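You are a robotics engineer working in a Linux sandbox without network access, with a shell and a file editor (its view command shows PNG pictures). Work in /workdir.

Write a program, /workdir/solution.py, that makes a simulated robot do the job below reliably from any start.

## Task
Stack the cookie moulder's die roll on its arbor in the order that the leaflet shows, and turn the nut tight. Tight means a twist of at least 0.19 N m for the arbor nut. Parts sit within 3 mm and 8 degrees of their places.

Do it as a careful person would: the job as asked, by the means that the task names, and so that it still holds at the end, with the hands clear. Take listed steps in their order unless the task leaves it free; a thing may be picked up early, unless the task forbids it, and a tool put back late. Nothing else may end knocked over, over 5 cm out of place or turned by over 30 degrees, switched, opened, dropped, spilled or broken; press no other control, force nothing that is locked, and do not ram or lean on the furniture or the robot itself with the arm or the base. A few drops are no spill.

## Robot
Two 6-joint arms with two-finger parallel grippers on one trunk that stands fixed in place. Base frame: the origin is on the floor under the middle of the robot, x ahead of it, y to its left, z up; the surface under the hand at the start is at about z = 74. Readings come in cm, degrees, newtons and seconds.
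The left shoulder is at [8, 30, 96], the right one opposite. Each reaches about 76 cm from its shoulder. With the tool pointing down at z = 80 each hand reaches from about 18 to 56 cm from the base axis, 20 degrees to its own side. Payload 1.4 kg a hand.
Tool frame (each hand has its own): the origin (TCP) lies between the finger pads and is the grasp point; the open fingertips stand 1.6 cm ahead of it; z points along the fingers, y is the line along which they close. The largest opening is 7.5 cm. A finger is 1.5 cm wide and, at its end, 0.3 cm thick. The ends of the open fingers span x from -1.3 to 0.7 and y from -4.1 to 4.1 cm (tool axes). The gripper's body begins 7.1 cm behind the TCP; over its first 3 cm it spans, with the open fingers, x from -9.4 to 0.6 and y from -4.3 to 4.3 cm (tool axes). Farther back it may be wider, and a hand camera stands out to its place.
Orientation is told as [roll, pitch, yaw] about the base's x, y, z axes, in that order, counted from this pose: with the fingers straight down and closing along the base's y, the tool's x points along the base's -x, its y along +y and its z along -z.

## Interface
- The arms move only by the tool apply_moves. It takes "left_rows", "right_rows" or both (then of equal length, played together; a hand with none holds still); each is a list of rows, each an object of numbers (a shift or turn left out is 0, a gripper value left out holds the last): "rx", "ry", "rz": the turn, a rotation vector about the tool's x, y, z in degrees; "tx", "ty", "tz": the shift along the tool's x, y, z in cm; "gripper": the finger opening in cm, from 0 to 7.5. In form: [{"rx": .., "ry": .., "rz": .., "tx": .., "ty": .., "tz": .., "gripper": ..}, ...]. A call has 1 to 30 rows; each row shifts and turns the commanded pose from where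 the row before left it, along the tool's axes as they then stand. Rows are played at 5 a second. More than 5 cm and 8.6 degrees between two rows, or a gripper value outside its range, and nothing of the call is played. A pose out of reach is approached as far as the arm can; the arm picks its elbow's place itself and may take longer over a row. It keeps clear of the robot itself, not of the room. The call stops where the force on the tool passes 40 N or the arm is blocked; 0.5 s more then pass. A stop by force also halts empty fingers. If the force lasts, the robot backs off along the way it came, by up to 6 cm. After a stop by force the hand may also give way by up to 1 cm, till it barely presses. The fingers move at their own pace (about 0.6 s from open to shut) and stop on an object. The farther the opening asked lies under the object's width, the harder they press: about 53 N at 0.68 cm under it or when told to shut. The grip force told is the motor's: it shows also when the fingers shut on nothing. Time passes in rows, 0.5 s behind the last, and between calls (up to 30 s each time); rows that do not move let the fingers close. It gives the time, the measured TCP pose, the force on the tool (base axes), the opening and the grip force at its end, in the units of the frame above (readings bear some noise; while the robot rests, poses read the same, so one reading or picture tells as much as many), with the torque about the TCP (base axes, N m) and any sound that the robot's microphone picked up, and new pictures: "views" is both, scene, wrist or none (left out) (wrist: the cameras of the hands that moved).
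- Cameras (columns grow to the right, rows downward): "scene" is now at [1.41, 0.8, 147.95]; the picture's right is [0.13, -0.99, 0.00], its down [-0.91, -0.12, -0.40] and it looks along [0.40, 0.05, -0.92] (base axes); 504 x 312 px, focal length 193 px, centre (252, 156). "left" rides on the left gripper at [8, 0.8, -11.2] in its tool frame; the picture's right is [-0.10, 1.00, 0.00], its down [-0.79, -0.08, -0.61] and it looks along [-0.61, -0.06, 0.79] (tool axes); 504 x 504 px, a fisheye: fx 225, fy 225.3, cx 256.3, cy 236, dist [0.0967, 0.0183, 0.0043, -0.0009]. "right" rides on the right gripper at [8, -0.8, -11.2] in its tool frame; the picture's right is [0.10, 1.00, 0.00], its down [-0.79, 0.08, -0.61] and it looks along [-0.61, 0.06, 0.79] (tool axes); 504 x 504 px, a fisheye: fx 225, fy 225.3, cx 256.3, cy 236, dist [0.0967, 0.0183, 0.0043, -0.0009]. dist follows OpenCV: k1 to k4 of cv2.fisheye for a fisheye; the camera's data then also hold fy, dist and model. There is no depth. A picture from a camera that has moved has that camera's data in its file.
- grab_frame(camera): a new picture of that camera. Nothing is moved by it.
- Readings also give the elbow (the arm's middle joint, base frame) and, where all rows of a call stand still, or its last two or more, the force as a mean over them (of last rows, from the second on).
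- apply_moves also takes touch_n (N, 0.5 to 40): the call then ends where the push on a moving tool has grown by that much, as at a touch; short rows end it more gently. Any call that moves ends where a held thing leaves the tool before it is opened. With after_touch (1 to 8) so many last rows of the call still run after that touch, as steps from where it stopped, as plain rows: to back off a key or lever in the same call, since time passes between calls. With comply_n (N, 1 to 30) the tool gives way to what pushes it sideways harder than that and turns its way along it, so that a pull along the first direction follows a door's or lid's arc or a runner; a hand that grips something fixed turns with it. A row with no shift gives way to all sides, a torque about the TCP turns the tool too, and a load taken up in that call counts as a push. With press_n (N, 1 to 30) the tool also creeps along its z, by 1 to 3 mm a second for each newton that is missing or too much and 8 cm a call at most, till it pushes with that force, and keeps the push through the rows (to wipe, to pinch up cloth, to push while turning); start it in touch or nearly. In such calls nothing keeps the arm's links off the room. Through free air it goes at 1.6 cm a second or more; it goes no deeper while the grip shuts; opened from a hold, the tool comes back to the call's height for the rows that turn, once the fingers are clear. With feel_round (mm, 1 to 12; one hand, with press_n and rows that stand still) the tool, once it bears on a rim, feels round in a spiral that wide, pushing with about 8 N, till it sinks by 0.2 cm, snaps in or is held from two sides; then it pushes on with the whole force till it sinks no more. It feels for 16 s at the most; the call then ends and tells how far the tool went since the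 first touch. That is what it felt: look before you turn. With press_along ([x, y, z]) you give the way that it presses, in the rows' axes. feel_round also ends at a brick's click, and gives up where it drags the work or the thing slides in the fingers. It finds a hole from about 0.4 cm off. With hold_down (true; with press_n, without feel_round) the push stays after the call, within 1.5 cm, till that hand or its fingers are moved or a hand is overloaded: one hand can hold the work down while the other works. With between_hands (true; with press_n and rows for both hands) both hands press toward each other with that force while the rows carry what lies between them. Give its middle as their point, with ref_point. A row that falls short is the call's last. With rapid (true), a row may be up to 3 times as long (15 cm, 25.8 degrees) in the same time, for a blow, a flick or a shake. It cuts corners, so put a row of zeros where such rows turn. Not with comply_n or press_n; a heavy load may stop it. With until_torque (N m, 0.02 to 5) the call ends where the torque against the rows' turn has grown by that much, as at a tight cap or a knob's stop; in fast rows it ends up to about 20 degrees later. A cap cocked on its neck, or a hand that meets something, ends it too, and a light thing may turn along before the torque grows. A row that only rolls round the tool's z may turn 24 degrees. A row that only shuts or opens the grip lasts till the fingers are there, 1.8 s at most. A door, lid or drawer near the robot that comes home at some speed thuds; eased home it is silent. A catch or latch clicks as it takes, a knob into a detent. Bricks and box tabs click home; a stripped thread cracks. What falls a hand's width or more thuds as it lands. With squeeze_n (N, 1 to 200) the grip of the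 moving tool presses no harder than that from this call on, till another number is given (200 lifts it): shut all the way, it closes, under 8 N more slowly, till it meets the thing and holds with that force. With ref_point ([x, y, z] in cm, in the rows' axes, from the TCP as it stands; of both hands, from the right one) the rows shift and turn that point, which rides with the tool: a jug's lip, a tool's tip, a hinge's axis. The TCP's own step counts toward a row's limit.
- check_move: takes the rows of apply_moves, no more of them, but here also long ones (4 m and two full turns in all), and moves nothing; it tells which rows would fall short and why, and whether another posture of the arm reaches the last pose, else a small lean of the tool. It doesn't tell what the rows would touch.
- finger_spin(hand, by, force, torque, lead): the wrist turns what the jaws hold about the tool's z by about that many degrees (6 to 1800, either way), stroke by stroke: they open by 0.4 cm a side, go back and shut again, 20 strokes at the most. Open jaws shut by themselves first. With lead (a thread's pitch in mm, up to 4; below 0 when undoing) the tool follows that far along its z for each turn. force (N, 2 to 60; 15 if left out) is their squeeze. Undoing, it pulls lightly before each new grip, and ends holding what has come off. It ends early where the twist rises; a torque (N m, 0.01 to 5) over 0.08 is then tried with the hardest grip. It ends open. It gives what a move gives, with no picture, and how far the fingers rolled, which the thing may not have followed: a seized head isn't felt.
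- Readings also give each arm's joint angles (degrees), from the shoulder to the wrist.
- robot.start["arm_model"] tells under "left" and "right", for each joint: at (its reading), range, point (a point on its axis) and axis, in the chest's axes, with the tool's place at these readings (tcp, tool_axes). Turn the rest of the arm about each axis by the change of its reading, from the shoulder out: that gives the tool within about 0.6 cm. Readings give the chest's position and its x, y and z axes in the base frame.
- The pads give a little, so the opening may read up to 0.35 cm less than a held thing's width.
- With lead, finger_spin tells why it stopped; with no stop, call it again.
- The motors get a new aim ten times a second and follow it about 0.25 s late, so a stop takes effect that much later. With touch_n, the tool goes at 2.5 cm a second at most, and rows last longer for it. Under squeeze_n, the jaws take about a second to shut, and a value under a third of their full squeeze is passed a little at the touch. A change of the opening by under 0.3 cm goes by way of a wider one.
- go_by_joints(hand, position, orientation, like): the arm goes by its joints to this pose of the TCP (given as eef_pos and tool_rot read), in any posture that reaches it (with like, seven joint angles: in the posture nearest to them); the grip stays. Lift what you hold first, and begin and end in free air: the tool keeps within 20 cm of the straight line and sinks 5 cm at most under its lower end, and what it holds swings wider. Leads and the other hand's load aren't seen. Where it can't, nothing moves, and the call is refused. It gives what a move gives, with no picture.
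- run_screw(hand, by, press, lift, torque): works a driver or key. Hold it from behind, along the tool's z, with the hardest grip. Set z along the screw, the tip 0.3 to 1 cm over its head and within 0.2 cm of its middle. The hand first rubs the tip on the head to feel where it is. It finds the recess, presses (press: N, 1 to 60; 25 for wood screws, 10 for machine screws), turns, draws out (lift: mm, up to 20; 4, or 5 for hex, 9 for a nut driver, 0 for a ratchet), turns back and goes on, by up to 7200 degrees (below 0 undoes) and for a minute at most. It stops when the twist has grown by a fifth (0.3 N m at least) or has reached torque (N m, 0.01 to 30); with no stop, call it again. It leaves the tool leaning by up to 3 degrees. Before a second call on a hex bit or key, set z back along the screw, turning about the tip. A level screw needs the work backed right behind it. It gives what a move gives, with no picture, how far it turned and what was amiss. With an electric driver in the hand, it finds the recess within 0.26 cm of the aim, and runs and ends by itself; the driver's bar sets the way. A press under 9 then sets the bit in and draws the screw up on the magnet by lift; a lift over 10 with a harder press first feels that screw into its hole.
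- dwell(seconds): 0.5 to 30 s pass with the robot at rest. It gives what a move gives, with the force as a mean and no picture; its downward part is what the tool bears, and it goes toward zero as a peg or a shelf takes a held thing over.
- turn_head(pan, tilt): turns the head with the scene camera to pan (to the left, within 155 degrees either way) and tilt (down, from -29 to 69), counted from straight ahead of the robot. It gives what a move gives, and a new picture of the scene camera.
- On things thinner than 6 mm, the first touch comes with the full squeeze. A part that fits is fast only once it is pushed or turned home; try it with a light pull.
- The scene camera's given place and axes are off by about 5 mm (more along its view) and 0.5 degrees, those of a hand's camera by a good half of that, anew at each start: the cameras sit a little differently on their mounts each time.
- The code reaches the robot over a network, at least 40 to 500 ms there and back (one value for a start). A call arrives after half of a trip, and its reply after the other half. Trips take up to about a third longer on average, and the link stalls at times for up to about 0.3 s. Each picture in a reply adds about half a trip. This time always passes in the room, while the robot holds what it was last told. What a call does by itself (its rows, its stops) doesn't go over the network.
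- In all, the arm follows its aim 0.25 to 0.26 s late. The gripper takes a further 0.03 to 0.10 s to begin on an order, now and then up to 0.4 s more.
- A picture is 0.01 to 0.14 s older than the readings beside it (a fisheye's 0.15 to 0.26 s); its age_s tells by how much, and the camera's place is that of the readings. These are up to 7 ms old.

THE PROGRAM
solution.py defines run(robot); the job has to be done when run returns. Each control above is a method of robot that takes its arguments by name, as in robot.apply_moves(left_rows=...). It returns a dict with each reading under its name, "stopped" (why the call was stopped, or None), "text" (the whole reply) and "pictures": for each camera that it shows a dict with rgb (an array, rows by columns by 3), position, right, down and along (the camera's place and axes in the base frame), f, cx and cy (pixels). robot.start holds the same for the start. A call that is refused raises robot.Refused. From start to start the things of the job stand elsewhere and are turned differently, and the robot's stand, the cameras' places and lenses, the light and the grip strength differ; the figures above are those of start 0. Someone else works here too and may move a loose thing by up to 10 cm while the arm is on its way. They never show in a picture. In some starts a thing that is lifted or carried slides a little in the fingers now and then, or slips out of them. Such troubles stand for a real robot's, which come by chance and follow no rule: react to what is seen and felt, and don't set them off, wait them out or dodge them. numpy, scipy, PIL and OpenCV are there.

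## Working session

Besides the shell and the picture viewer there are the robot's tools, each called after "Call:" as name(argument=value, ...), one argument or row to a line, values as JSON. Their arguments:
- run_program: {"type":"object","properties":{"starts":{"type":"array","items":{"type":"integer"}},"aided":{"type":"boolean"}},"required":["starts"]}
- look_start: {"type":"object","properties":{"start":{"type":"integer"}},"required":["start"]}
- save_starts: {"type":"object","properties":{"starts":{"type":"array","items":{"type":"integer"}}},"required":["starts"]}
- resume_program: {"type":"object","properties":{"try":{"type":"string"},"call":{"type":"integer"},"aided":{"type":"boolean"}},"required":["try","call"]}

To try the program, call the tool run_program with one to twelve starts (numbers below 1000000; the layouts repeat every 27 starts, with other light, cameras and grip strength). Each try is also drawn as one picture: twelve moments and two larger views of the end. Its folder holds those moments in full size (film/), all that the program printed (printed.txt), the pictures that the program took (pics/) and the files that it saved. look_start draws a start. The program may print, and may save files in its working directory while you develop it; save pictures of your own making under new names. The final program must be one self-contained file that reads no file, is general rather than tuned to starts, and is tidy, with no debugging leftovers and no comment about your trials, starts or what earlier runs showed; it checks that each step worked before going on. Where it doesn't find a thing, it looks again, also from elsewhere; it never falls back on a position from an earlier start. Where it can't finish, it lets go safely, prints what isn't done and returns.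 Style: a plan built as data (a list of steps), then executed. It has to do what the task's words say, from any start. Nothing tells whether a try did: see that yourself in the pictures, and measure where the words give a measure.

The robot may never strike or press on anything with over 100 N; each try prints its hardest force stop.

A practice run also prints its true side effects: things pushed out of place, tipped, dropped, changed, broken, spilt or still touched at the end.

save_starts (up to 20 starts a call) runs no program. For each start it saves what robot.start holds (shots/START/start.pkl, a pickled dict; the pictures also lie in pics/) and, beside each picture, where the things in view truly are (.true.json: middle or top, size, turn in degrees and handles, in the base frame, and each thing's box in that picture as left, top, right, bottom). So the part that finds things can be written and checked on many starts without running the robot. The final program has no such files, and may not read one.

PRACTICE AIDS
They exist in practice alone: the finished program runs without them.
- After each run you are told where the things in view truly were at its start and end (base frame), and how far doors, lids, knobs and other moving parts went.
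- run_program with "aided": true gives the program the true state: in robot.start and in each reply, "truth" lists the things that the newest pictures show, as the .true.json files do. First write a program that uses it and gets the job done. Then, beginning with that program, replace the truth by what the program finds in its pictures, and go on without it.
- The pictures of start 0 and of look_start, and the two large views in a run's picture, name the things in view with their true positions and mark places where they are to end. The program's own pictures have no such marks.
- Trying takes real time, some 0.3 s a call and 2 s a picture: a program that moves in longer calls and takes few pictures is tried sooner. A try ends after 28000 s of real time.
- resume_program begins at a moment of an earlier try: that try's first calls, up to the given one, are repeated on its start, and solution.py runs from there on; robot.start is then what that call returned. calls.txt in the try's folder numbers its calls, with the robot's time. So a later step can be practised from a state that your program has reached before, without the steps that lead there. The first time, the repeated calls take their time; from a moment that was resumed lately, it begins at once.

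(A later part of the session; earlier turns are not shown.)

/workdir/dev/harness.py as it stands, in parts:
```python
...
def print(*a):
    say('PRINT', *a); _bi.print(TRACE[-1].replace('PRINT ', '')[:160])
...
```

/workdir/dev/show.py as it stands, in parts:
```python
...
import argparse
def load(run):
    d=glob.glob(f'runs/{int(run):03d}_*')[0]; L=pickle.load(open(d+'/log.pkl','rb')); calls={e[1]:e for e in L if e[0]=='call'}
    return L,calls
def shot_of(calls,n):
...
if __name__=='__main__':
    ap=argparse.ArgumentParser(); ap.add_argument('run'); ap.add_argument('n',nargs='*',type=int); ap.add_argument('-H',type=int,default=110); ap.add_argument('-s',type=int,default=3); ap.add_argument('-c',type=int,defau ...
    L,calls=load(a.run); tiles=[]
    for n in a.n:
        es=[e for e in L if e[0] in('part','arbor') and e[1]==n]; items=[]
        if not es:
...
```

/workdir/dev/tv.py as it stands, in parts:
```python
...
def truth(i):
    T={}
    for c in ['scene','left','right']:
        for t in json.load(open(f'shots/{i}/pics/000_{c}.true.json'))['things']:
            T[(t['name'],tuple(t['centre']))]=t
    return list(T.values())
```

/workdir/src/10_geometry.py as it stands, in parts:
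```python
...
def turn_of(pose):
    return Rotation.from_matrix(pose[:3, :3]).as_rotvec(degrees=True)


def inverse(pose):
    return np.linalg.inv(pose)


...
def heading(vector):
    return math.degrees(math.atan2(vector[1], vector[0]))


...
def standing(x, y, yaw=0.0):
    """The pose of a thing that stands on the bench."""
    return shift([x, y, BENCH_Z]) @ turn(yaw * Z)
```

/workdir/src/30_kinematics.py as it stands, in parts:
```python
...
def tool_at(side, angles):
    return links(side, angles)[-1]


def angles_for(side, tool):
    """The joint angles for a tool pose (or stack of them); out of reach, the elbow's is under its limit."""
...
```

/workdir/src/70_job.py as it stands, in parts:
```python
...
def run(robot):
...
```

Call:
run_program(
  starts=[0,5,6,24],
)

```text
start 0: the program ran to its end; ended at 846 s after 378 calls; force stops 0; side effects: none; picture: runs/012_start0/film.png
truly, at the start (base frame, cm): drive gear middle [38.3, -2.3, 74.8], turned -16.0 degrees; spacer middle [34.6, -32.6, 74.6], turned 158.0 degrees; blue die ring middle [31.3, 9.9, 75.5], turned -172.0 degrees; spacer middle [32.6, -13.4, 74.6], turned -168.0 degrees; white die ring middle [43.3, 12.1, 75.5], turned 67.0 degrees; spacer middle [46.1, 2.3, 74.6], turned -102.0 degrees; green die ring middle [54.1, 7.7, 75.5], turned 57.0 degrees; end collar middle [27.5, -4.9, 74.7], turned -168.0 degrees; arbor nut middle [56.8, -15.3, 75.0], turned -145.0 degrees; cocoa cookie middle [38.6, 28.2, 75.8], turned -169.0 degrees; jam cookie middle [38.5, 35.2, 75.8], turned 31.0 degrees; cocoa cookie middle [45.2, 28.3, 75.8], turned 31.0 degrees; cocoa cookie middle [31.9, 28.1, 75.8], turned -147.0 degrees; jam cookie middle [45.2, 35.4, 75.8],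 turned -73.0 degrees; cookie board middle [45.0, 28.2, 74.5], turned -90.0 degrees; cocoa cookie middle [31.9, 35.1, 75.8], turned 87.0 degrees
truly, at the end (base frame, cm): drive gear middle [47.0, -14.0, 77.0], turned -30.0 degrees; spacer middle [47.0, -14.0, 86.8], turned -175.0 degrees; blue die ring middle [47.0, -14.0, 80.5], turned 149.0 degrees; spacer middle [47.0, -14.1, 82.6], turned -178.0 degrees; white die ring middle [47.0, -14.0, 84.7], turned 31.0 degrees; spacer middle [47.0, -13.9, 78.4], turned -114.0 degrees; green die ring middle [47.0, -14.0, 88.9], turned 30.0 degrees; end collar middle [47.0, -14.1, 91.1], turned 161.0 degrees; arbor nut middle [47.0, -14.0, 92.9], turned 157.0 degrees; stop pin middle [51.0, 43.2, 84.8], turned 180.0 degrees; cocoa cookie middle [31.9, 35.1, 75.8], turned 87.0 degrees; jam cookie middle [38.5, 35.2, 75.8], turned 31.0 degrees; cocoa cookie middle [31.9, 28.1, 75.8], turned -147.0 degrees; cocoa cookie middle [38.6, 28.2, 75.8], turned -169.0 degrees; jam cookie middle [45.2, 35.4, 75.8], turned -73.0 degrees; striped cookie middle [32.1, 21.1, 75.9], turned 115.0 degrees
#22 48s put on the part of panel 2: the arbor is not to be made out
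#78 143s put on the part of panel 4: the right arm was stopped: stopped in row 7 (right hand): the held thing left the tool; the commanded pose is now the measu
#98 186s put on the part of panel 4: the arbor is not to be made out
#200 373s put on the part of panel 7: the right arm was stopped: stopped in row 12 (right hand): the held thing left the tool; the commanded pose is now the mea
#282 513s put on the part of panel 10: the arbor nut is not where it was
#311 576s put on the part of panel 10: a pose is out of the right arm's reach
#378 846s The die roll is stacked and its nut is tight.

start 5: the program ran to its end; ended at 320 s after 124 calls; force stops 0; side effects: none; picture: runs/012_start5/film.png
truly, at the start (base frame, cm): drive gear middle [42.3, 0.5, 74.8], turned 145.0 degrees; spacer middle [34.4, -14.2, 74.6], turned 170.0 degrees; blue die ring middle [51.4, 15.9, 75.5], turned 150.0 degrees; spacer middle [43.4, 22.3, 74.6], turned -74.0 degrees; white die ring middle [37.7, 13.7, 75.5], turned 174.0 degrees; spacer middle [57.9, -18.9, 74.6], turned -88.0 degrees; green die ring middle [33.5, 2.3, 75.5], turned 110.0 degrees; end collar middle [44.1, -9.3, 74.7], turned 180.0 degrees; arbor nut middle [59.2, -3.9, 75.0], turned 117.0 degrees; striped cookie middle [37.1, 36.1, 75.9], turned 115.0 degrees; jam cookie middle [43.7, 36.1, 75.8], turned -78.0 degrees; jam cookie middle [49.8, 36.1, 75.8], turned -39.0 degrees; cocoa cookie middle [36.9, 43.1, 75.8], turned -147.0 degrees; cocoa cookie middle [43.6, 43.2, 75.8], turned -169.0 degrees; cocoa cookie middle [50.2, 43.3, 75.8], turned 31.0 degrees; striped cookie middle [56.4, 36.2, 75.9], turned 71.0 degrees
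truly, at the end (base frame, cm): drive gear middle [38.2, 5.3, 74.8], turned 149.0 degrees; spacer middle [34.4, -14.2, 74.6], turned 170.0 degrees; blue die ring middle [51.4, 15.9, 75.5], turned 150.0 degrees; spacer middle [43.4, 22.3, 74.6], turned -74.0 degrees; white die ring middle [37.7, 13.7, 75.5], turned 174.0 degrees; spacer middle [57.9, -18.9, 74.6], turned -88.0 degrees; green die ring middle [32.2, 1.7, 75.5], turned 107.0 degrees; end collar middle [44.1, -9.3, 74.7], turned 180.0 degrees; arbor nut middle [59.2, -3.9, 75.0], turned 117.0 degrees; cocoa cookie middle [36.9, 43.1, 75.8], turned -147.0 degrees; cocoa cookie middle [36.9, 50.1, 75.8], turned 87.0 degrees; striped cookie middle [37.1, 36.1, 75.9], turned 115.0 degrees; cocoa cookie middle [43.6, 43.2, 75.8], turned -169.0 degrees; jam cookie middle [43.5, 50.2, 75.8], turned 31.0 degrees; jam cookie middle [43.7, 36.1, 75.8], turned -78.0 degrees; stop pin middle [56.0, 58.2, 84.8], turned 180.0 degrees
#14 35s free the parts that the stack would wall in: a pose is out of the right arm's reach
#25 62s free the parts that the stack would wall in: the arbor nut is not where it was
#47 111s put on the part of panel 2: the arbor is not to be made out
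#55 123s put on the part of panel 2: the arbor is not to be made out
#69 162s put on the part of panel 2: the right arm was stopped: out of reach
#80 189s put on the part of panel 2: the drive gear is not where it was
#91 217s put on the part of panel 2: the drive gear is not where it was
#118 308s put on the part of panel 2: the right arm was stopped: out of reach
#124 320s Not done: put on the part of panel 2; put on the part of panel 3; put on the part of panel 4; put on the part of panel 5; put on the part of panel 6;

start 6: the program ran to its end; ended at 232 s after 112 calls; force stops 0; side effects: wj spacer0 is still touched; picture: runs/012_start6/film.png
truly, at the start (base frame, cm): drive gear middle [32.4, -1.8, 74.8], turned 16.0 degrees; spacer middle [52.5, -17.6, 74.6], turned 152.0 degrees; blue die ring middle [57.3, 17.9, 75.5], turned 64.0 degrees; spacer middle [40.5, -12.8, 74.6], turned -152.0 degrees; white die ring middle [47.9, 26.3, 75.5], turned -83.0 degrees; spacer middle [59.6, 2.8, 74.6], turned -128.0 degrees; green die ring middle [40.5, -0.3, 75.5], turned 180.0 degrees; end collar middle [54.1, -8.7, 74.7], turned -75.0 degrees; arbor nut middle [45.5, 13.9, 75.0], turned -34.0 degrees; striped cookie middle [37.1, 36.1, 75.9], turned 115.0 degrees; jam cookie middle [43.7, 36.1, 75.8], turned -78.0 degrees; jam cookie middle [49.8, 36.1, 75.8], turned -39.0 degrees; cocoa cookie middle [36.9, 43.1, 75.8], turned -147.0 degrees; cocoa cookie middle [43.6, 43.2, 75.8], turned -169.0 degrees; cocoa cookie middle [50.2, 43.3, 75.8], turned 31.0 degrees; striped cookie middle [56.4, 36.2, 75.9], turned 71.0 degrees
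truly, at the end (base frame, cm): drive gear middle [52.0, 1.0, 77.0], turned 30.0 degrees; spacer middle [48.8, -0.4, 93.6], turned 170.0 degrees; blue die ring middle [57.3, 17.9, 75.5], turned 64.0 degrees; spacer middle [40.5, -12.8, 74.6], turned -152.0 degrees; white die ring middle [47.9, 26.3, 75.5], turned -83.0 degrees; spacer middle [45.3, -10.1, 74.6], turned -172.0 degrees; green die ring middle [40.5, -0.3, 75.5], turned 180.0 degrees; end collar middle [54.1, -8.7, 74.7], turned -75.0 degrees; arbor nut middle [45.5, 13.9, 75.0], turned -34.0 degrees; leaflet middle [74.4, -1.0, 87.3], turned -90.0 degrees; cocoa cookie middle [36.9, 43.1, 75.8], turned -147.0 degrees; cocoa cookie middle [36.9, 50.1, 75.8], turned 87.0 degrees; striped cookie middle [37.1, 36.1, 75.9], turned 115.0 degrees; cocoa cookie middle [43.6, 43.2, 75.8], turned -169.0 degrees; jam cookie middle [43.5, 50.2, 75.8], turned 31.0 degrees; jam cookie middle [43.7, 36.1, 75.8], turned -78.0 degrees
#14 36s free the parts that the stack would wall in: a pose is out of the left arm's reach
#25 64s free the parts that the stack would wall in: a pose is out of the left arm's reach
#94 212s put on the part of panel 3: the arbor is not to be made out
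#97 217s put on the part of panel 3: a pose is out of the right arm's reach
#100 220s put on the part of panel 3: a pose is out of the right arm's reach
#103 223s put on the part of panel 3: a pose is out of the right arm's reach
#106 226s put on the part of panel 3: a pose is out of the right arm's reach
#109 229s put on the part of panel 3: a pose is out of the right arm's reach
#112 232s Not done: put on the part of panel 3; put on the part of panel 4; put on the part of panel 5; put on the part of panel 6; put on the part of panel 7;

start 24: the program ran to its end; ended at 181 s after 96 calls; force stops 0; side effects: wj gear is still touched; picture: runs/012_start24/film.png
truly, at the start (base frame, cm): drive gear middle [46.0, -9.7, 74.8], turned 44.0 degrees; spacer middle [54.9, -29.6, 74.6], turned 77.0 degrees; blue die ring middle [67.7, -17.3, 75.5], turned -175.0 degrees; spacer middle [54.2, -18.4, 74.6], turned -110.0 degrees; white die ring middle [47.4, -35.9, 75.5], turned -176.0 degrees; spacer middle [36.5, -37.1, 74.6], turned -12.0 degrees; green die ring middle [55.0, -3.1, 75.5], turned -91.0 degrees; end collar middle [29.2, -21.7, 74.7], turned 87.0 degrees; arbor nut middle [38.4, -20.9, 75.0], turned -133.0 degrees; leaflet middle [58.3, -47.2, 87.3], turned -136.0 degrees; cocoa cookie middle [63.7, 11.4, 75.8], turned 168.0 degrees; striped cookie middle [58.8, 6.4, 75.9], turned 70.0 degrees; cocoa cookie middle [68.6, 16.4, 75.8], turned 42.0 degrees; cocoa cookie middle [68.5, 6.8, 75.8], turned 146.0 degrees; jam cookie middle [63.5, 1.7, 75.8], turned -123.0 degrees; jam cookie middle [73.3, 11.8, 75.8], turned -14.0 degrees
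truly, at the end (base frame, cm): drive gear middle [44.5, -29.0, 90.1], turned -22.0 degrees; spacer middle [54.9, -29.6, 74.6], turned 77.0 degrees; blue die ring middle [67.7, -17.3, 75.5], turned -175.0 degrees; spacer middle [54.2, -18.4, 74.6], turned -110.0 degrees; white die ring middle [47.4, -35.9, 75.5], turned -176.0 degrees; spacer middle [36.5, -37.1, 74.6], turned -12.0 degrees; green die ring middle [55.0, -3.1, 75.5], turned -91.0 degrees; end collar middle [29.2, -21.7, 74.7], turned 87.0 degrees; arbor nut middle [38.4, -20.9, 75.0], turned -133.0 degrees; leaflet middle [58.3, -47.2, 87.3], turned -136.0 degrees; jam cookie middle [67.8, -2.6, 75.8], turned -84.0 degrees; striped cookie middle [72.5, -7.2, 75.9], turned 26.0 degrees; jam cookie middle [63.5, 1.7, 75.8], turned -123.0 degrees; striped cookie middle [77.3, -11.9, 75.9], turned 91.0 degrees; striped cookie middle [58.8, 6.4, 75.9], turned 70.0 degrees
#21 44s put on the part of panel 2: the arbor is not to be made out
#38 76s put on the part of panel 2: the drive gear sticks on the arbor
#61 124s put on the part of panel 2: the arbor is not to be made out
#87 169s put on the part of panel 2: the drive gear sticks on the arbor
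#90 172s put on the part of panel 2: there is no free way for the right arm
#93 177s put on the part of panel 2: there is no free way for the right arm
#96 181s Not done: put on the part of panel 2; put on the part of panel 3; put on the part of panel 4; put on the part of panel 5; put on the part of panel 6; p
```

```bash
cd /workdir; sed -n 1,75p runs/012_start5/trace.txt | cut -c1-190
```

```text
#0 0s STEP 0 take the hands out of the head's view
#2 3s   glide 1 [39.8 29.9 98.5] err [ 0.01  0.03 -0.21] [0.  0.2 0. ] F [-3.1 -0.3 -1.3] w 7.50
#3 6s   sweep left 2 [ 27.1  44.7 103.8] err [ 0.03 -0.08 -0.02] F [1.5 2.5 3.3] w 7.50
#5 9s   glide 1 [ 40.  -30.5  98.5] err [ 0.08  0.03 -0.15] [0.  0.2 0. ] F [-3.7  0.5 -1.4] w 7.50
#6 12s   sweep right 2 [ 27.1 -44.6 103.7] err [ 0.02  0.13 -0.14] F [ 4.1 -0.9  3.1] w 7.50
#6 12s STEP 1 find the arbor and read the leaflet
#7 14s STEP 2 find the loose parts
#8 15s SURVEY drive 1.04 [43.3 -0.3] white 1.03 [38.6 12.9] end c 1.02 [ 44.9 -10.2] space 0.99 [44.4 21.6] blue  0.95 [52.4 15. ] arbor 0.88 [60.1 -4.8] green 0.87 [34.2  1.6] space 0.76 [ 
#8 15s STEP 3 free the parts that the stack would wall in
#8 15s PICK arbor nut [60.06 -4.79] right cost 5.69 az 30.00 tilt 30 5.56
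#10 25s   sweep right 2 [51.3 -1.2 98.7] err [ 0.05 -0.25  0.24] F [-2.7 -1.5 -1.6] w 7.50
#11 26s   fit arbor True 0.90 tip d [-0.95  1.99  1.11] [ 2.9 -2.2 -4.4]
#12 29s   grip 5.56 5.60 0.10 F [-0.7 -0.4  0.5]
#13 34s   sweep right 3 [56.6 -6.9 82.5] err [ 0.15 -0.09  0.17] F [ 1.1 -0.1  1.9] w 5.60
#14 35s   fit arbor nut 0.90 d [3.69 1.66 0.08] [-0.1 -0.5 -0. ]
#14 35s PRINT free the parts that the stack would wall in: a pose is out of the right arm's reach
#14 35s RECOVER {'keep_hold': True}
#15 36s   grip 7.50 7.50 0.00 F [ 1.4 -0.6  2.1]
#17 39s   grip 7.16 7.20 0.00 F [ 1.1 -0.7  1.8]
#18 40s STEP 3 free the parts that the stack would wall in
#20 48s   sweep right 2 [ 28.5 -47.3 108.8] err [-0.05 -0.13 -0.11] F [ 2.2 -0.5  1.8] w 7.20
#21 49s SURVEY drive 1.04 [43.3 -0.3] white 1.03 [38.6 12.9] end c 1.02 [ 45.  -10.2] space 0.99 [44.4 21.6] blue  0.95 [52.4 15. ] green 0.86 [34.2  1.6] arbor 0.76 [59.8 -4.8] space 0.75 [
#21 49s PICK arbor nut [59.81 -4.79] right cost 5.92 az 25.10 tilt 30 5.56
#22 53s   grip 5.56 5.60 0.00 F [ 2.2 -1.7  0.9]
#24 61s   sweep right 2 [56.5 -6.6 82.8] err [ 0.42 -0.01  0.45] F [-7.3 -3.6  0.4] w 5.60
#25 62s   fit arbor nut 0.44 d [ 2.3   0.95 -1.  ] [ 0.1 -0.1  0. ]
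#25 62s PRINT free the parts that the stack would wall in: the arbor nut is not where it was
#25 62s RECOVER {'keep_hold': False}
#26 63s   grip 7.50 7.50 0.00 F [0.1 0.6 0.3]
#28 66s   grip 7.16 7.20 0.00 F [-1.2 -0.1  0.1]
#29 66s STEP 3 free the parts that the stack would wall in
#31 75s   sweep right 2 [ 28.5 -47.1 108.9] err [-0.01  0.05  0.  ] F [ 2.4 -0.3  1.6] w 7.20
#32 76s SURVEY drive 1.04 [43.3 -0.3] white 1.04 [38.6 12.9] end c 1.03 [ 45.  -10.2] space 0.99 [44.4 21.6] blue  0.95 [52.4 15. ] green 0.86 [34.2  1.6] space 0.76 [ 35.2 -15.2] space 0.74
#32 76s STEP 4 put on the part of panel 2
#32 76s PICK drive gear [43.28 -0.29] left cost 5.28 az -34.09 tilt 35 7.50
#34 86s   sweep left 2 [50.9  1.5 98.6] err [-0.32  0.33  0.07] F [-6.3  5.5 -3.8] w 7.50
#35 87s   fit arbor True 0.86 tip d [-1.24  0.91  0.01] [-1.3  1.5  1.8]
#36 89s   grip 7.50 7.50 0.10 F [-5.4  4.7 -1.1]
#37 94s   sweep left 3 [39.4  2.3 81.3] err [ 0.02 -0.05 -0.31] F [ 3.8 -3.  -2.1] w 7.50
#38 94s   fit drive gear 0.78 d [ 2.8  -2.81  0.67] [-0.3 -0.1 10.1]
#39 96s   glide 1 [44.3 -1.9 78.5] err [ 0.09 -0.1   0.19] [-0.3 -0.2  0.1] F [-4.1  3.1  1.2] w 7.50
#40 97s   fit drive gear 0.82 d [-0.45  0.42 -0.62] [ 0.3  0.2 15.3]
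#41 99s   glide 1 [45.1 -2.3 76. ] err [ 0.17 -0.13  0.12] [-0.4 -0.3 -0. ] F [-2.4  1.3  2.1] w 7.50
#43 101s   settle 2 [45.1 -2.3 75.9] err [-0.03  0.03 -0.07] [-0.   0.1 -0.2] F [ 0.2 -0.1  1.7] w 7.50
#44 103s   grip 0.00 5.69 33.60 F [ 0.3 -1.4  2.3]
#45 105s   glide 1 [42.5 -0.5 81.3] err [-0.18  0.13 -0.6 ] [ 0.5  0.7 -0. ] F [ 3.6 -2.8 -2.7] w 5.69
#46 110s   sweep left 4 [52.1  0.5 97.5] err [-0.21  0.01 -0.18] F [-5.3  2.3 -2.2] w 5.69
#47 111s   fit drive gear 0.83 d [ 0.09 -0.05 -0.22] [-0.3 -0.3 -0. ]
#47 111s   fit arbor False 0.00 tip d [ 1.21 -0.34  0.66] [-0.2  0.4  0.3]
#47 111s   fit arbor True 0.00 tip d [ 1.28 -0.35  0.7 ] [-0.2  0.7  0.2]
#47 111s PRINT put on the part of panel 2: the arbor is not to be made out
#47 111s RECOVER {'keep_hold': True}
#49 114s   glide 1 [52.2  0.5 98. ] err [-0.24  0.13 -0.26] [ 0.3  0.6 -0. ] F [-4.9  2.8 -2.6] w 5.69
#50 115s   grip 7.20 7.20 0.00 F [0.7 0.5 0.5]
#51 116s STEP 4 put on the part of panel 2
#52 118s   sweep left 3 [52.1  0.7 97.9] err [-0.08  0.17 -0.09] F [-7.3  4.1 -3. ] w 5.69
#53 119s   fit drive gear 0.87 d [-0.01 -0.01 -0.  ] [-0.1  0.2 -0.5]
#53 119s   fit arbor False 0.00 tip d [ 1.23 -0.21  0.63] [-0.5  0.6  0.2]
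#53 119s   fit arbor True 0.50 tip d [0.44 0.67 0.5 ] [-3.3 -2.  -0.2]
#54 122s   glide 1 [52.2  0.5 98. ] err [-0.1   0.05 -0.7 ] [0.7 0.8 0.1] F [ 6.6 -4.7  2.1] w 5.69
#55 123s   fit drive gear 0.89 d [0. 0. 0.] [-0.  -0.   0.4]
#55 123s   fit arbor False 0.00 tip d [ 0.98 -0.73  0.65] [0.4 0.3 0.4]
#55 123s   fit arbor True 0.00 tip d [ 1.68 -1.58  0.59] [3.1 2.6 0.6]
#55 123s PRINT put on the part of panel 2: the arbor is not to be made out
#55 123s RECOVER {'keep_hold': False}
#57 127s   glide 1 [52.2  0.5 98. ] err [-0.17 -0.04 -0.86] [ 0.5  1.1 -0.2] F [ 2.  -1.3 -0.3] w 5.69
#57 127s SET DOWN
#58 132s   sweep left 4 [42.3  0.4 80.8] err [-0.24  0.23 -0.22] F [ 0.2 -0.7  1.6] w 5.69
#59 135s   glide 1 [42.5  0.1 75.7] err [ 0.7  -0.53  0.87] [-1.3 -1.7  0.3] F [-0.4  0.   3.4] w 5.69
#60 136s   grip 7.50 7.49 0.00 F [0.5 1.4 3.9]
#61 138s   glide 1 [42.5  0.1 81. ] err [-0.03 -0.   -0.11] [ 0.2  0.1 -0.1] F [-0.4  1.3 -4.7] w 7.49
#62 138s   grip 7.20 7.20 0.00 F [-0.5  0.4  0.4]
#63 139s STEP 4 put on the part of panel 2
#65 149s   sweep left 2 [ 30.   46.6 109.7] err [ 0.03 -0.11 -0.08] F [-0.3 -0.7 -2.2] w 7.49
#66 150s SURVEY white 1.04 [38.6 12.9] end c 1.03 [ 45.  -10.2] space 0.99 [44.4 21.6] drive 0.99 [39.   4.4] blue  0.95 [52.4 15. ] green 0.89 [33.1  0.9] space 0.76 [ 35.2 -15.2] space 0.7
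```

View /workdir/runs/012_start0/film.png

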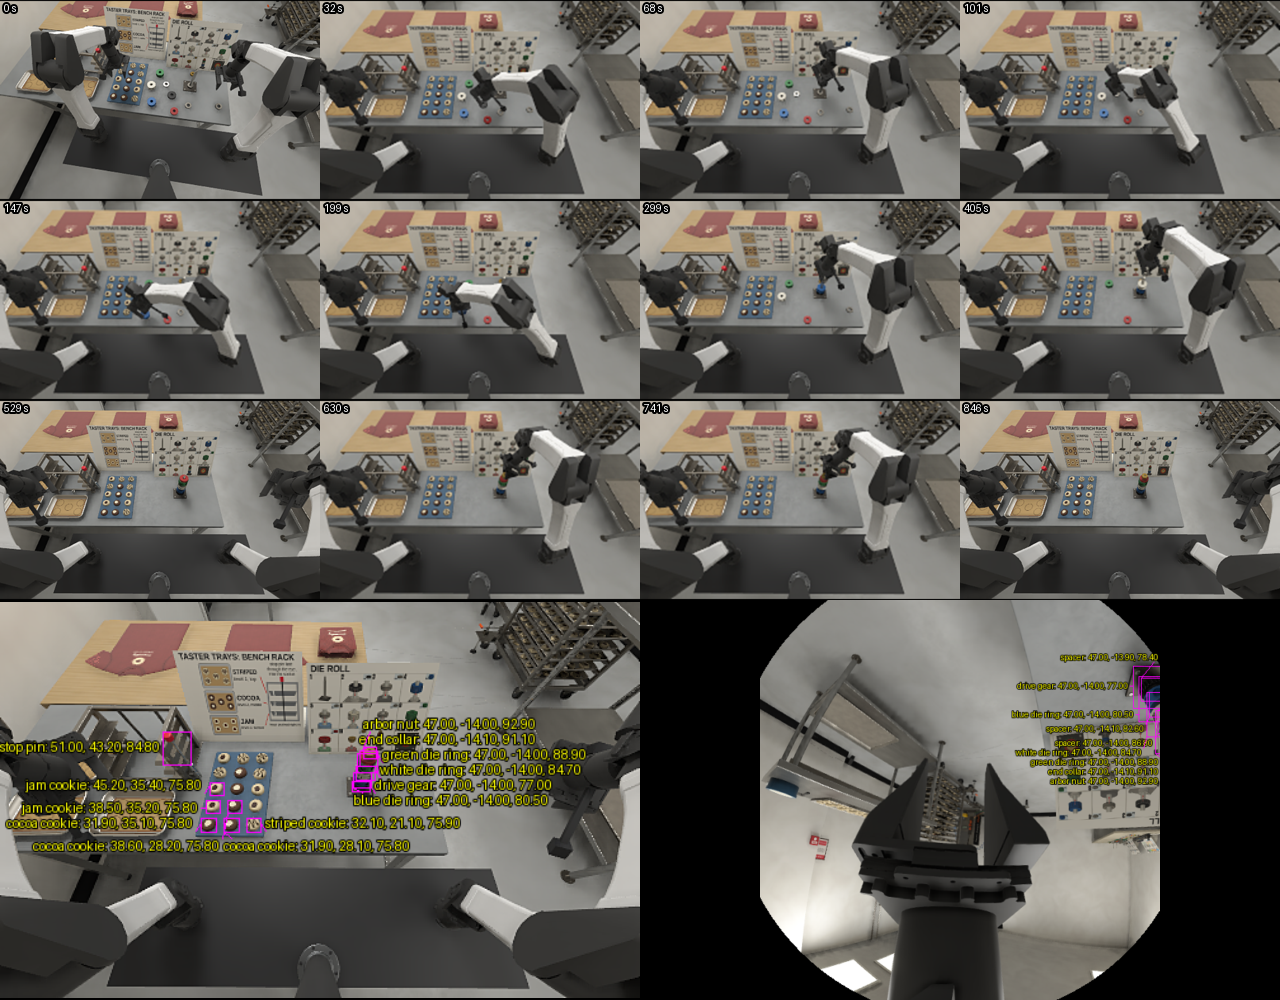

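```bash
cd /workdir; cat > dev/t14.py <<'E'
exec(open('dev/show.py').read().split("if __name__")[0])
def load2(name):
    L=pickle.load(open(f'runs/{name}/log.pkl','rb')); return L,{e[1]:e for e in L if e[0]=='call'}
if __name__=='__main__':
  for name,A in (('012_start0',standing(47,-14)),('012_start5',standing(52,1)),('012_start6',standing(52,1)),('012_start24',standing(44.5,-29,-46))):
    L,calls=load2(name); aims={e[1]:e for e in L if e[0]=='aim'}; i=int(name.split('start')[1]); tr=truth(i)
    st=[e for e in L if e[0]=='state'][0][3]; print(name,'head err',st['arbor'][:3,3]-A[:3,3],round(heading(st['arbor'][:2,0])-heading(A[:2,0]),1)); k=0; seen=set()
    for e in L:
        if e[0] in('arbor','part') and e[6][1]>0.7 and e[1] in aims and k<13:
            _,n,side,_,_,_,read,off=aims[e[1]]; tool=tool_at(side,read+off); raw=tool_at(side,read)
            if e[0]=='arbor':
                true=A@inverse(e[6][0])@tool; key=(side,tuple((read/15).round()))
                if key in seen: continue
                seen.add(key); k+=1
                print('  A',n,side[0],'q',read.round(),'raw err',(true[:3,3]-raw[:3,3]).round(1),turn_of(inverse(raw)@true).round(1),'true off',(angles_for(side,true)-read).round(1))
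E
python3 dev/t14.py
```

```text
012_start0 head err [-0.36  0.38  0.  ] -0.2
  A 10 r q [22. 23. 75. 62. 89. -1.] raw err [0.1 0.3 0.3] [ 2.7 -2.3 -4.7] true off [ 2.  -1.9  2.4 -2.8  3.3 -2.9]
  A 27 r q [19. 30. 64. 69. 84. -3.] raw err [0.1 0.5 0.2] [ 2.7 -1.8 -5.1] true off [ 2.1 -1.8  2.5 -2.8  3.2 -3. ]
  A 122 r q [20. 32. 59. 72. 89.  8.] raw err [0.1 0.3 0.2] [ 2.1 -2.3 -5. ] true off [ 1.8 -1.8  2.6 -2.8  2.9 -3.3]
  A 175 r q [21. 26. 71. 62. 93. 14.] raw err [0.  0.5 0.3] [ 1.8 -2.5 -4.9] true off [ 2.1 -1.4  1.9 -2.4  3.1 -3.1]
  A 217 r q [20. 30. 66. 66. 87.  4.] raw err [0.1 0.4 0.2] [ 2.3 -2.3 -5.1] true off [ 1.9 -1.7  2.4 -2.8  3.  -3.2]
  A 243 r q [21. 16. 88. 45. 94. 11.] raw err [0.1 0.6 0.3] [ 1.6 -2.  -5.1] true off [ 2.2 -0.5  0.5 -1.5  3.1 -3.4]
  A 323 r q [19. 16. 87. 45. 86.  2.] raw err [-0.2  0.3  0.6] [ 2.1 -2.5 -5.2] true off [ 2.1 -2.5  2.7 -2.8  3.3 -3.3]
012_start5 head err [ 0.93 -0.92  0.  ] -0.3
  A 11 r q [33. 47. 38. 64. 90.  1.] raw err [ 0.4 -0.9 -0.9] [-1.2  3.4 -4.8] true off [ -1.1   7.1 -12.1   8.4  -1.6  -5.7]
  A 35 l q [33. 46. 40. 64. 90. -0.] raw err [ 0.2 -0.1 -0. ] [-0.8 -0.6  2.3] true off [ 0.4 -0.2  0.7 -1.   1.1 -1.9]
  A 101 l q [30. 33. 65. 49. 87.  1.] raw err [ 0.8 -0.5 -0.4] [-1.   1.   2.6] true off [ 0.6  3.8 -5.7  2.9  1.3 -2.1]
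  A 103 l q [ 11.  40.  54.  56.  53. -44.] raw err [ 0.2 -0.4  0. ] [-0.7  0.3  2.9] true off [ 0.7 -0.4  0.6 -1.1  1.  -1.9]
  A 106 l q [ 51.  44.  48.  60. 125.  48.] raw err [-0.1 -0.2 -0.2] [-0.2 -1.2  2.3] true off [ 0.7 -0.1  1.1 -1.4  1.3 -2. ]
  A 111 r q [35. 36. 59. 51. 93.  7.] raw err [ 0.5 -0.9 -1. ] [-0.9  3.6 -5. ] true off [-1.2  4.  -5.6  5.1 -1.8 -5.9]
  A 113 r q [ 55.  43.  48.  56. 128.  53.] raw err [ 0.8 -1.  -1.4] [ 1.5  2.8 -7.1] true off [-1.6  3.7 -4.8  3.8 -2.  -6.6]
012_start6 head err [ 1.03 -0.92  0.  ] 0.2
  A 11 l q [32. 47. 38. 64. 90. -0.] raw err [ 0.2  0.8 -0.9] [-1.9  3.1 -2.1] true off [-0.5  4.7 -7.5  6.   1.7  1.8]
  A 35 r q [33. 48. 36. 65. 90. -0.] raw err [-0.  -0.3 -0.3] [0.5 0.8 0.1] true off [-0.1  0.5 -0.5  0.8  0.5  0. ]
  A 64 r q [ 31.  45.  45.  58.  74. -24.] raw err [ 0.  -0.4 -0.2] [0.3 0.9 0.3] true off [-0.2  0.2 -0.1  0.6  0.6 -0. ]
  A 80 r q [ 31.  49.  34.  64.  73. -25.] raw err [-0.  -0.3 -0.2] [0.2 0.9 0.1] true off [-0.1  0.5 -0.9  1.2  0.5 -0.2]
012_start24 head err [-0.1   0.76  0.  ] 0.1
  A 10 r q [ 3. 11. 91. 57. 89. -0.] raw err [-0.1 -0.1 -0.2] [1.2 0.9 1.8] true off [ 0.2  0.5 -0.3  0.7  1.3  2. ]
```

```bash
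cd /workdir; python3 - <<'E'
s=open('dev/show.py').read()
s=s.replace("d=glob.glob(f'runs/{int(run):03d}_*')[0];","d=glob.glob('runs/%03d_start%s'%(int(run.split(':')[0]),(run.split(':')+['*'])[1]))[0];").replace("def load(run):\n","def load(run):\n    run=str(run)\n")
s=s.replace("ap.add_argument('run'); ap.add_argument('n',nargs='*',type=int);","ap.add_argument('run'); ap.add_argument('n',nargs='*');")
s=s.replace("    L,calls=load(a.run); tiles=[]\n    for n in a.n:\n","    tiles=[]; cache={}\n    for tag in a.n:\n        run=a.run+':'+tag.split(':')[0] if ':' in tag else a.run; n=int(tag.split(':')[-1])\n        if run not in cache: cache[run]=load(run)\n        L,calls=cache[run]\n").replace("str(n))","tag)")
open('dev/show.py','w').write(s)
E
python3 dev/show.py 12 0:22 0:98 5:47 6:94 24:21 24:61 -H 80 -s 3 -c 3; grep -E "^#(22|98) " runs/012_start0/trace.txt | cut -c1-150; grep -E "^#(9[2-7]) " runs/012_start6/trace.txt | cut -c1-150; sed -n '/^#19 /,/^#40 /p' runs/012_start24/trace.txt | cut -c1-150
```

```text
#22 48s   fit drive gear 0.88 d [-0.12 -0.06 -0.06] [-0.   0.1 -0.4]
#22 48s   fit arbor False 0.45 tip d [-0.19 -0.27 -0.03] [ 0.5 -1.1 -0.4]
#22 48s   fit arbor True 0.47 tip d [-0.89 -0.64 -0.24] [ 1.7 -3.4 -0.3]
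#22 48s PRINT put on the part of panel 2: the arbor is not to be made out
#22 48s RECOVER {'keep_hold': True}
#98 186s   fit blue die ring 0.78 d [0.06 0.02 0.1 ] [-0.8  0.4 -1. ]
#98 186s   fit arbor False 0.46 tip d [-0.25 -0.49 -0.16] [ 0.9 -2.1  0.2]
#98 186s   fit arbor True 0.38 tip d [-0.58 -0.45 -0.15] [ 0.8 -3.2  0.3]
#98 186s PRINT put on the part of panel 4: the arbor is not to be made out
#98 186s RECOVER {'keep_hold': False}
#92 208s   fit spacer 0.82 d [ 0.05  0.08 -0.16] [ 0.7  0.4 -0. ]
#92 208s   fit arbor False 0.00 tip d [0.35 0.5  0.49] [-0.5 -0.3  0.2]
#92 208s   fit arbor True 0.66 tip d [-0.7   0.39  0.18] [ 0.1 -4.  -0.3]
#93 211s   glide 1 [52.2 -0.5 97.2] err [-0.13 -0.07 -0.93] [-0.5  1.  -0.2] F [7.2 3.5 2.3] w 4.02
#94 212s   fit spacer 0.88 d [ 0.01 -0.06  0.04] [ 1.9 -5.6  0. ]
#94 212s   fit arbor False 0.00 tip d [1.58 0.66 0.62] [-0.1  1.4  0.1]
#94 212s   fit arbor True 0.00 tip d [2.28 0.93 0.67] [-1.1  3.9  0.2]
#94 212s PRINT put on the part of panel 3: the arbor is not to be made out
#94 212s RECOVER {'keep_hold': True}
#95 215s   grip 7.18 7.18 0.10 F [-0.7  1.   0.1]
#97 217s PRINT put on the part of panel 3: a pose is out of the right arm's reach
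#97 217s RECOVER {'keep_hold': False}
#19 39s   glide 1 [43.3 -9.7 82.1] err [-0.41 -0.2  -0.64] [-0.6  1.   0.1] F [ 3.9  1.9 -2.3] w 5.67
#20 43s   sweep right 3 [ 43.8 -28.5  99.1] err [-0.13 -0.03 -0.18] F [-1.6  0.7 -2.1] w 5.67
#21 44s   fit drive gear 0.76 d [ 0.2   0.1  -0.21] [ 0.  -0.9 -0.1]
#21 44s   fit arbor False 0.48 tip d [-0.73 -0.52 -0.36] [ 1.3 -1.7  0. ]
#21 44s   fit arbor True 0.44 tip d [-0.96 -0.84 -0.39] [ 2.3 -2.5  0.1]
#21 44s PRINT put on the part of panel 2: the arbor is not to be made out
#21 44s RECOVER {'keep_hold': True}
#22 47s   grip 7.50 7.50 0.00 F [ 0.2 -0.2  1. ]
#24 49s STEP 4 put on the part of panel 2
#25 50s   sweep right 2 [ 43.7 -28.6  99.3] err [-0.13 -0.05 -0.2 ] F [-3.2  0.8 -2.6] w 5.67
#26 51s   fit drive gear 0.71 d [ 0.09  0.06 -0.07] [ 0.2 -0.3  0.1]
#26 51s   fit arbor False 0.45 tip d [-0.57 -0.62 -0.39] [ 1.6 -1.2  0. ]
#26 51s   fit arbor True 0.52 tip d [-0.63 -0.66 -0.33] [ 1.7 -1.3  0. ]
#27 54s   glide 1 [ 43.7 -28.6  99.7] err [ 0.08  0.04 -0.32] [-0.5  0.4 -0.3] F [4.2 0.1 2.7] w 5.67
#28 55s   fit drive gear 0.70 d [-0.   -0.01 -0.  ] [-0.2 -0.1 -0.3]
#28 55s   fit arbor False 0.52 tip d [ 0.1  -0.13  0.01] [ 0.4 -0.2  0.1]
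#29 57s   glide 1 [ 43.7 -28.6  96.2] err [-0.04 -0.04 -0.22] [-0.1  0.4  0. ] F [ 3.  -0.6  1. ] w 5.67
#30 58s   settle 1 [ 43.7 -28.6  96. ] err [-0.   -0.04 -0.1 ] [-0.1  0.3 -0. ] F [ 2.8  0.4 -0.3] w 5.67
#31 60s   glide 1 [ 43.7 -28.6  94.4] err [ 0.01 -0.06  1.33] [-0. -1. -0.] F [ 2.5 -1.   8.3] w 5.67
#32 61s   glide 1 [ 43.7 -28.6  94.4] err [0.01 0.14 1.28] [ 0.3 -1.4 -0. ] F [-0.8 -2.   9. ] w 5.67
#33 62s   glide 1 [ 43.7 -28.7  94.4] err [ 0.15 -0.05  1.24] [ 0.6 -1.9 -0.4] F [-3.2  0.9  5.7] w 5.67
#34 64s   glide 1 [ 43.7 -28.6  94.4] err [0.26 0.17 1.24] [ 1.  -1.7  0.3] F [ 0.9 -2.2  7.4] w 5.67
#35 66s   glide 1 [ 43.8 -28.7  94.4] err [0.42 0.04 1.23] [ 0.3 -2.2 -0.2] F [-2.8  0.   3.5] w 5.67
#36 68s   glide 1 [ 43.7 -28.5  94.4] err [0.46 0.27 1.23] [ 1.  -2.   0.2] F [-0.7 -0.7  8.5] w 5.67
#37 72s   glide 1 [ 43.8 -28.8  94.4] err [0.5  0.1  1.18] [ 0.5 -2.1 -0.1] F [-4.9  2.   1. ] w 5.67
#38 76s   glide 1 [ 43.6 -28.4  94.4] err [0.52 0.38 1.28] [ 1.  -2.5  0.4] F [ 3.4 -1.2  6.2] w 5.67
#38 76s PRINT put on the part of panel 2: the drive gear sticks on the arbor
#38 76s RECOVER {'keep_hold': False}
#39 76s   grip 7.50 7.50 0.00 F [0.8 0.1 0.1]
#42 80s   glide 1 [ 43.6 -28.4  98.1] err [-0.24  0.03 -0.21] [0.1 0.9 0.3] F [-6.3  0.5 -2.5] w 5.67
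#42 80s SET DOWN
#43 86s   sweep right 3 [45.  -9.2 81. ] err [-0.17  0.06 -0.11] F [ 1.4 -0.8  1.8] w 5.67
#44 89s   glide 1 [45.1 -9.2 75.8] err [-0.03 -0.17  0.09] [-0. -0.  0.] F [-0.4 -0.4  1.4] w 5.67
#45 90s   grip 7.50 7.47 0.00 F [-0.7  0.8  1.4]
#46 92s   glide 1 [45.1 -9.2 81.1] err [-0.18  0.06 -0.17] [-0.   0.5 -0.2] F [ 2.6  1.3 -3. ] w 7.47
#46 92s STEP 4 put on the part of panel 2
#47 98s   sweep right 3 [ 27.8 -44.2 104.8] err [-0.14  0.08  0.03] F [ 2.1 -0.8 -0.3] w 7.47
#48 99s SURVEY space 1.04 [ 54.6 -28.8] white 1.04 [ 47.3 -35. ] space 1.00 [ 54.3 -17.6] drive 0.98 [ 45.5 -10.8] end c 0.98 [ 29. -21.] blue  0.93 [
#48 99s PICK drive gear [ 45.51 -10.8 ] right cost 3.19 az 25.92 tilt 20 7.50
#49 101s   grip 7.50 7.47 0.10 F [ 1.  -1.1  1.9]
#51 108s   sweep right 3 [ 43.1 -12.   82.6] err [0.16 0.04 0.17] F [-3.3 -1.6  1. ] w 7.47
#52 109s   fit drive gear 0.77 d [ 0.17  1.24 -0.2 ] [-0.7  0.8 15.5]
#53 111s   glide 1 [ 44.5 -10.1  78. ] err [ 0.09 -0.06  0.08] [ 0.1 -0.3 -0.3] F [-3.8 -1.6  1. ] w 7.47
#54 112s   fit drive gear 0.77 d [-0.26  0.28 -0.15] [-0.4  0.8 14.8]
#55 114s   glide 1 [45.  -9.5 75.6] err [0.07 0.05 0.11] [ 0.2 -0.1 -0.1] F [-5.2 -2.6  1.9] w 7.47
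#57 116s   settle 2 [45.  -9.5 75.5] err [0.26 0.13 0.  ] [ 0.2 -0.2 -0.1] F [-0.1 -0.2  0.9] w 7.47
#58 117s   grip 0.00 5.70 39.40 F [-3.7 -1.6  2.7]
#59 119s   glide 1 [ 43.7 -10.1  81.7] err [-0.36 -0.27 -0.53] [-0.5  1.   0. ] F [ 1.9  0.  -2.6] w 5.70
#60 123s   sweep right 3 [ 44.3 -28.3  98.8] err [ 0.11 -0.1  -0.33] F [6.3 0.5 2.7] w 5.70
#61 124s   fit drive gear 0.87 d [ 0.02 -0.04 -0.14] [-0.6 -0.2 -0.1]
#61 124s   fit arbor False 0.00 tip d [0.75 0.32 0.48] [-0.7  0.1 -0. ]
#61 124s   fit arbor True 0.36 tip d [-0.25  0.54  0.27] [-1.4 -3.3 -0.1]
#61 124s PRINT put on the part of panel 2: the arbor is not to be made out
#61 124s RECOVER {'keep_hold': True}
#62 126s   grip 7.50 7.50 0.00 F [0.3 0.5 0.8]
#64 128s STEP 4 put on the part of panel 2
#65 129s   sweep right 2 [ 43.9 -28.3  99. ] err [-0.22 -0.08 -0.37] F [-0.2  0.4 -2.9] w 5.70
#66 130s   fit drive gear 0.87 d [-0.01  0.    0.01] [ 0.1 -0.1  0.3]
#66 130s   fit arbor False 0.00 tip d [0.79 0.25 0.41] [-0.7  0.2 -0.1]
#66 130s   fit arbor True 0.63 tip d [-0.2   0.51  0.17] [-1.5 -3.1 -0.1]
#67 133s   glide 1 [ 44.2 -28.2  99.4] err [-0.   -0.01 -0.14] [0.2 0.1 0.2] F [ 5.2 -0.5  1.5] w 5.70
#68 134s   fit drive gear 0.92 d [ 0.01  0.   -0.01] [0.3 0.2 0.2]
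#68 134s   fit arbor False 0.59 tip d [ 0.06  0.23 -0.04] [-0.4 -0.2  0.4]
#69 136s   glide 1 [ 44.2 -28.2  96.1] err [-0.02  0.02 -0.03] [ 0.4  0.  -0.1] F [ 3.6 -0.2  0.6] w 5.70
#70 137s   settle 1 [ 44.2 -28.2  95.9] err [ 0.05  0.07 -0.01] [ 0.3 -0.2 -0.1] F [-0.4 -0.1  0.7] w 5.70
#71 139s   glide 1 [ 44.2 -28.2  94.3] err [1.15 0.12 0.86] [-0.  -3.3  0.2] F [ 1.  -0.3  0.6] w 5.70
#72 140s   glide 1 [ 44.2 -28.2  94.3] err [1.15 0.06 0.61] [ 0.1 -3.2 -0.3] F [-0.3 -1.4  0.2] w 5.70
#73 142s   glide 1 [ 44.2 -28.2  94.3] err [ 1.17 -0.08  0.42] [-0.1 -2.8 -0.5] F [-0.4  0.3 -0.9] w 5.70
#74 143s   glide 1 [ 44.2 -28.2  93. ] err [1.3  0.08 0.66] [-0.  -3.3 -0.3] F [ 2.6 -0.2  1.6] w 5.70
#75 145s   glide 1 [ 44.2 -28.2  93. ] err [ 1.32 -0.05  0.47] [-0.  -3.2 -0.2] F [-2.3 -0.1 -0.7] w 5.70
#76 147s   glide 1 [ 44.2 -28.2  91.8] err [1.52 0.1  0.8 ] [ 0.3 -3.8  0.1] F [ 0.  -0.2  0.5] w 5.70
#77 148s   glide 1 [ 44.2 -28.2  91.8] err [1.56 0.15 0.66] [ 0.1 -3.8 -0.2] F [ 1.7 -0.9  1.4] w 5.70
#78 150s   glide 1 [ 44.2 -28.2  91.8] err [ 1.59 -0.01  0.67] [ 0.3 -3.7 -0.3] F [ 4.8  1.4 -0.5] w 5.70
#79 151s   glide 1 [ 44.2 -28.1  91.8] err [1.61 0.2  0.51] [ 0.3 -4.  -0. ] F [-0.5 -1.1 -1. ] w 5.70
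#80 153s   glide 1 [ 44.2 -28.2  90.6] err [1.65 0.03 1.45] [ 0.2 -4.1 -0.3] F [ 2.2 -0.5  8.3] w 5.70
#81 155s   glide 1 [ 44.2 -28.2  90.6] err [1.65 0.16 1.44] [ 0.2 -4.2 -0.1] F [2.8 1.5 6.3] w 5.70
#82 157s   glide 1 [ 44.2 -28.2  90.6] err [1.64 0.04 1.4 ] [ 0.2 -4.  -0.9] F [3.5 0.6 5.6] w 5.70
#83 158s   glide 1 [ 44.2 -28.1  90.6] err [1.65 0.17 1.37] [ 0.2 -4.5  0.8] F [-0.1 -1.2  4.4] w 5.70
#84 160s   glide 1 [ 44.1 -28.2  90.6] err [1.64 0.02 1.3 ] [ 0.3 -4.  -1.3] F [1.9 1.7 7.4] w 5.67
#85 163s   glide 1 [ 44.2 -28.1  90.6] err [1.69 0.1  1.1 ] [-0.2 -4.3  1.3] F [ 0.  -0.8 -0.3] w 5.67
#86 166s   glide 1 [ 44.1 -28.2  90.6] err [1.67 0.08 0.92] [ 1.2 -3.9 -4.4] F [6.4 2.4 1.6] w 5.67
#87 169s   glide 1 [ 44.2 -28.1  90.6] err [1.71 0.18 0.88] [-0.7 -3.6  3.4] F [-0.4 -2.4 -1. ] w 5.67
#87 169s PRINT put on the part of panel 2: the drive gear sticks on the arbor
#87 169s RECOVER {'keep_hold': False}
#88 170s   grip 7.50 7.50 0.00 F [-0.6  1.2 -1. ]
#90 172s SET DOWN
#90 172s PRINT put on the part of panel 2: there is no free way for the right arm
#90 172s RECOVER {'keep_hold': True}
#91 176s   grip 7.50 7.50 0.00 F [ 0.3  0.5 -0.1]
#93 177s STEP 4 put on the part of panel 2
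#93 177s PRINT put on the part of panel 2: there is no free way for the right arm
#93 177s RECOVER {'keep_hold': False}
#94 179s   grip 7.50 7.50 0.10 F [-0.2  1.1  0.2]
#96 181s SET DOWN
#96 181s PRINT Not done: put on the part of panel 2; put on the part of panel 3; put on the part of panel 4; put on the part of panel 5; put on the pa
```

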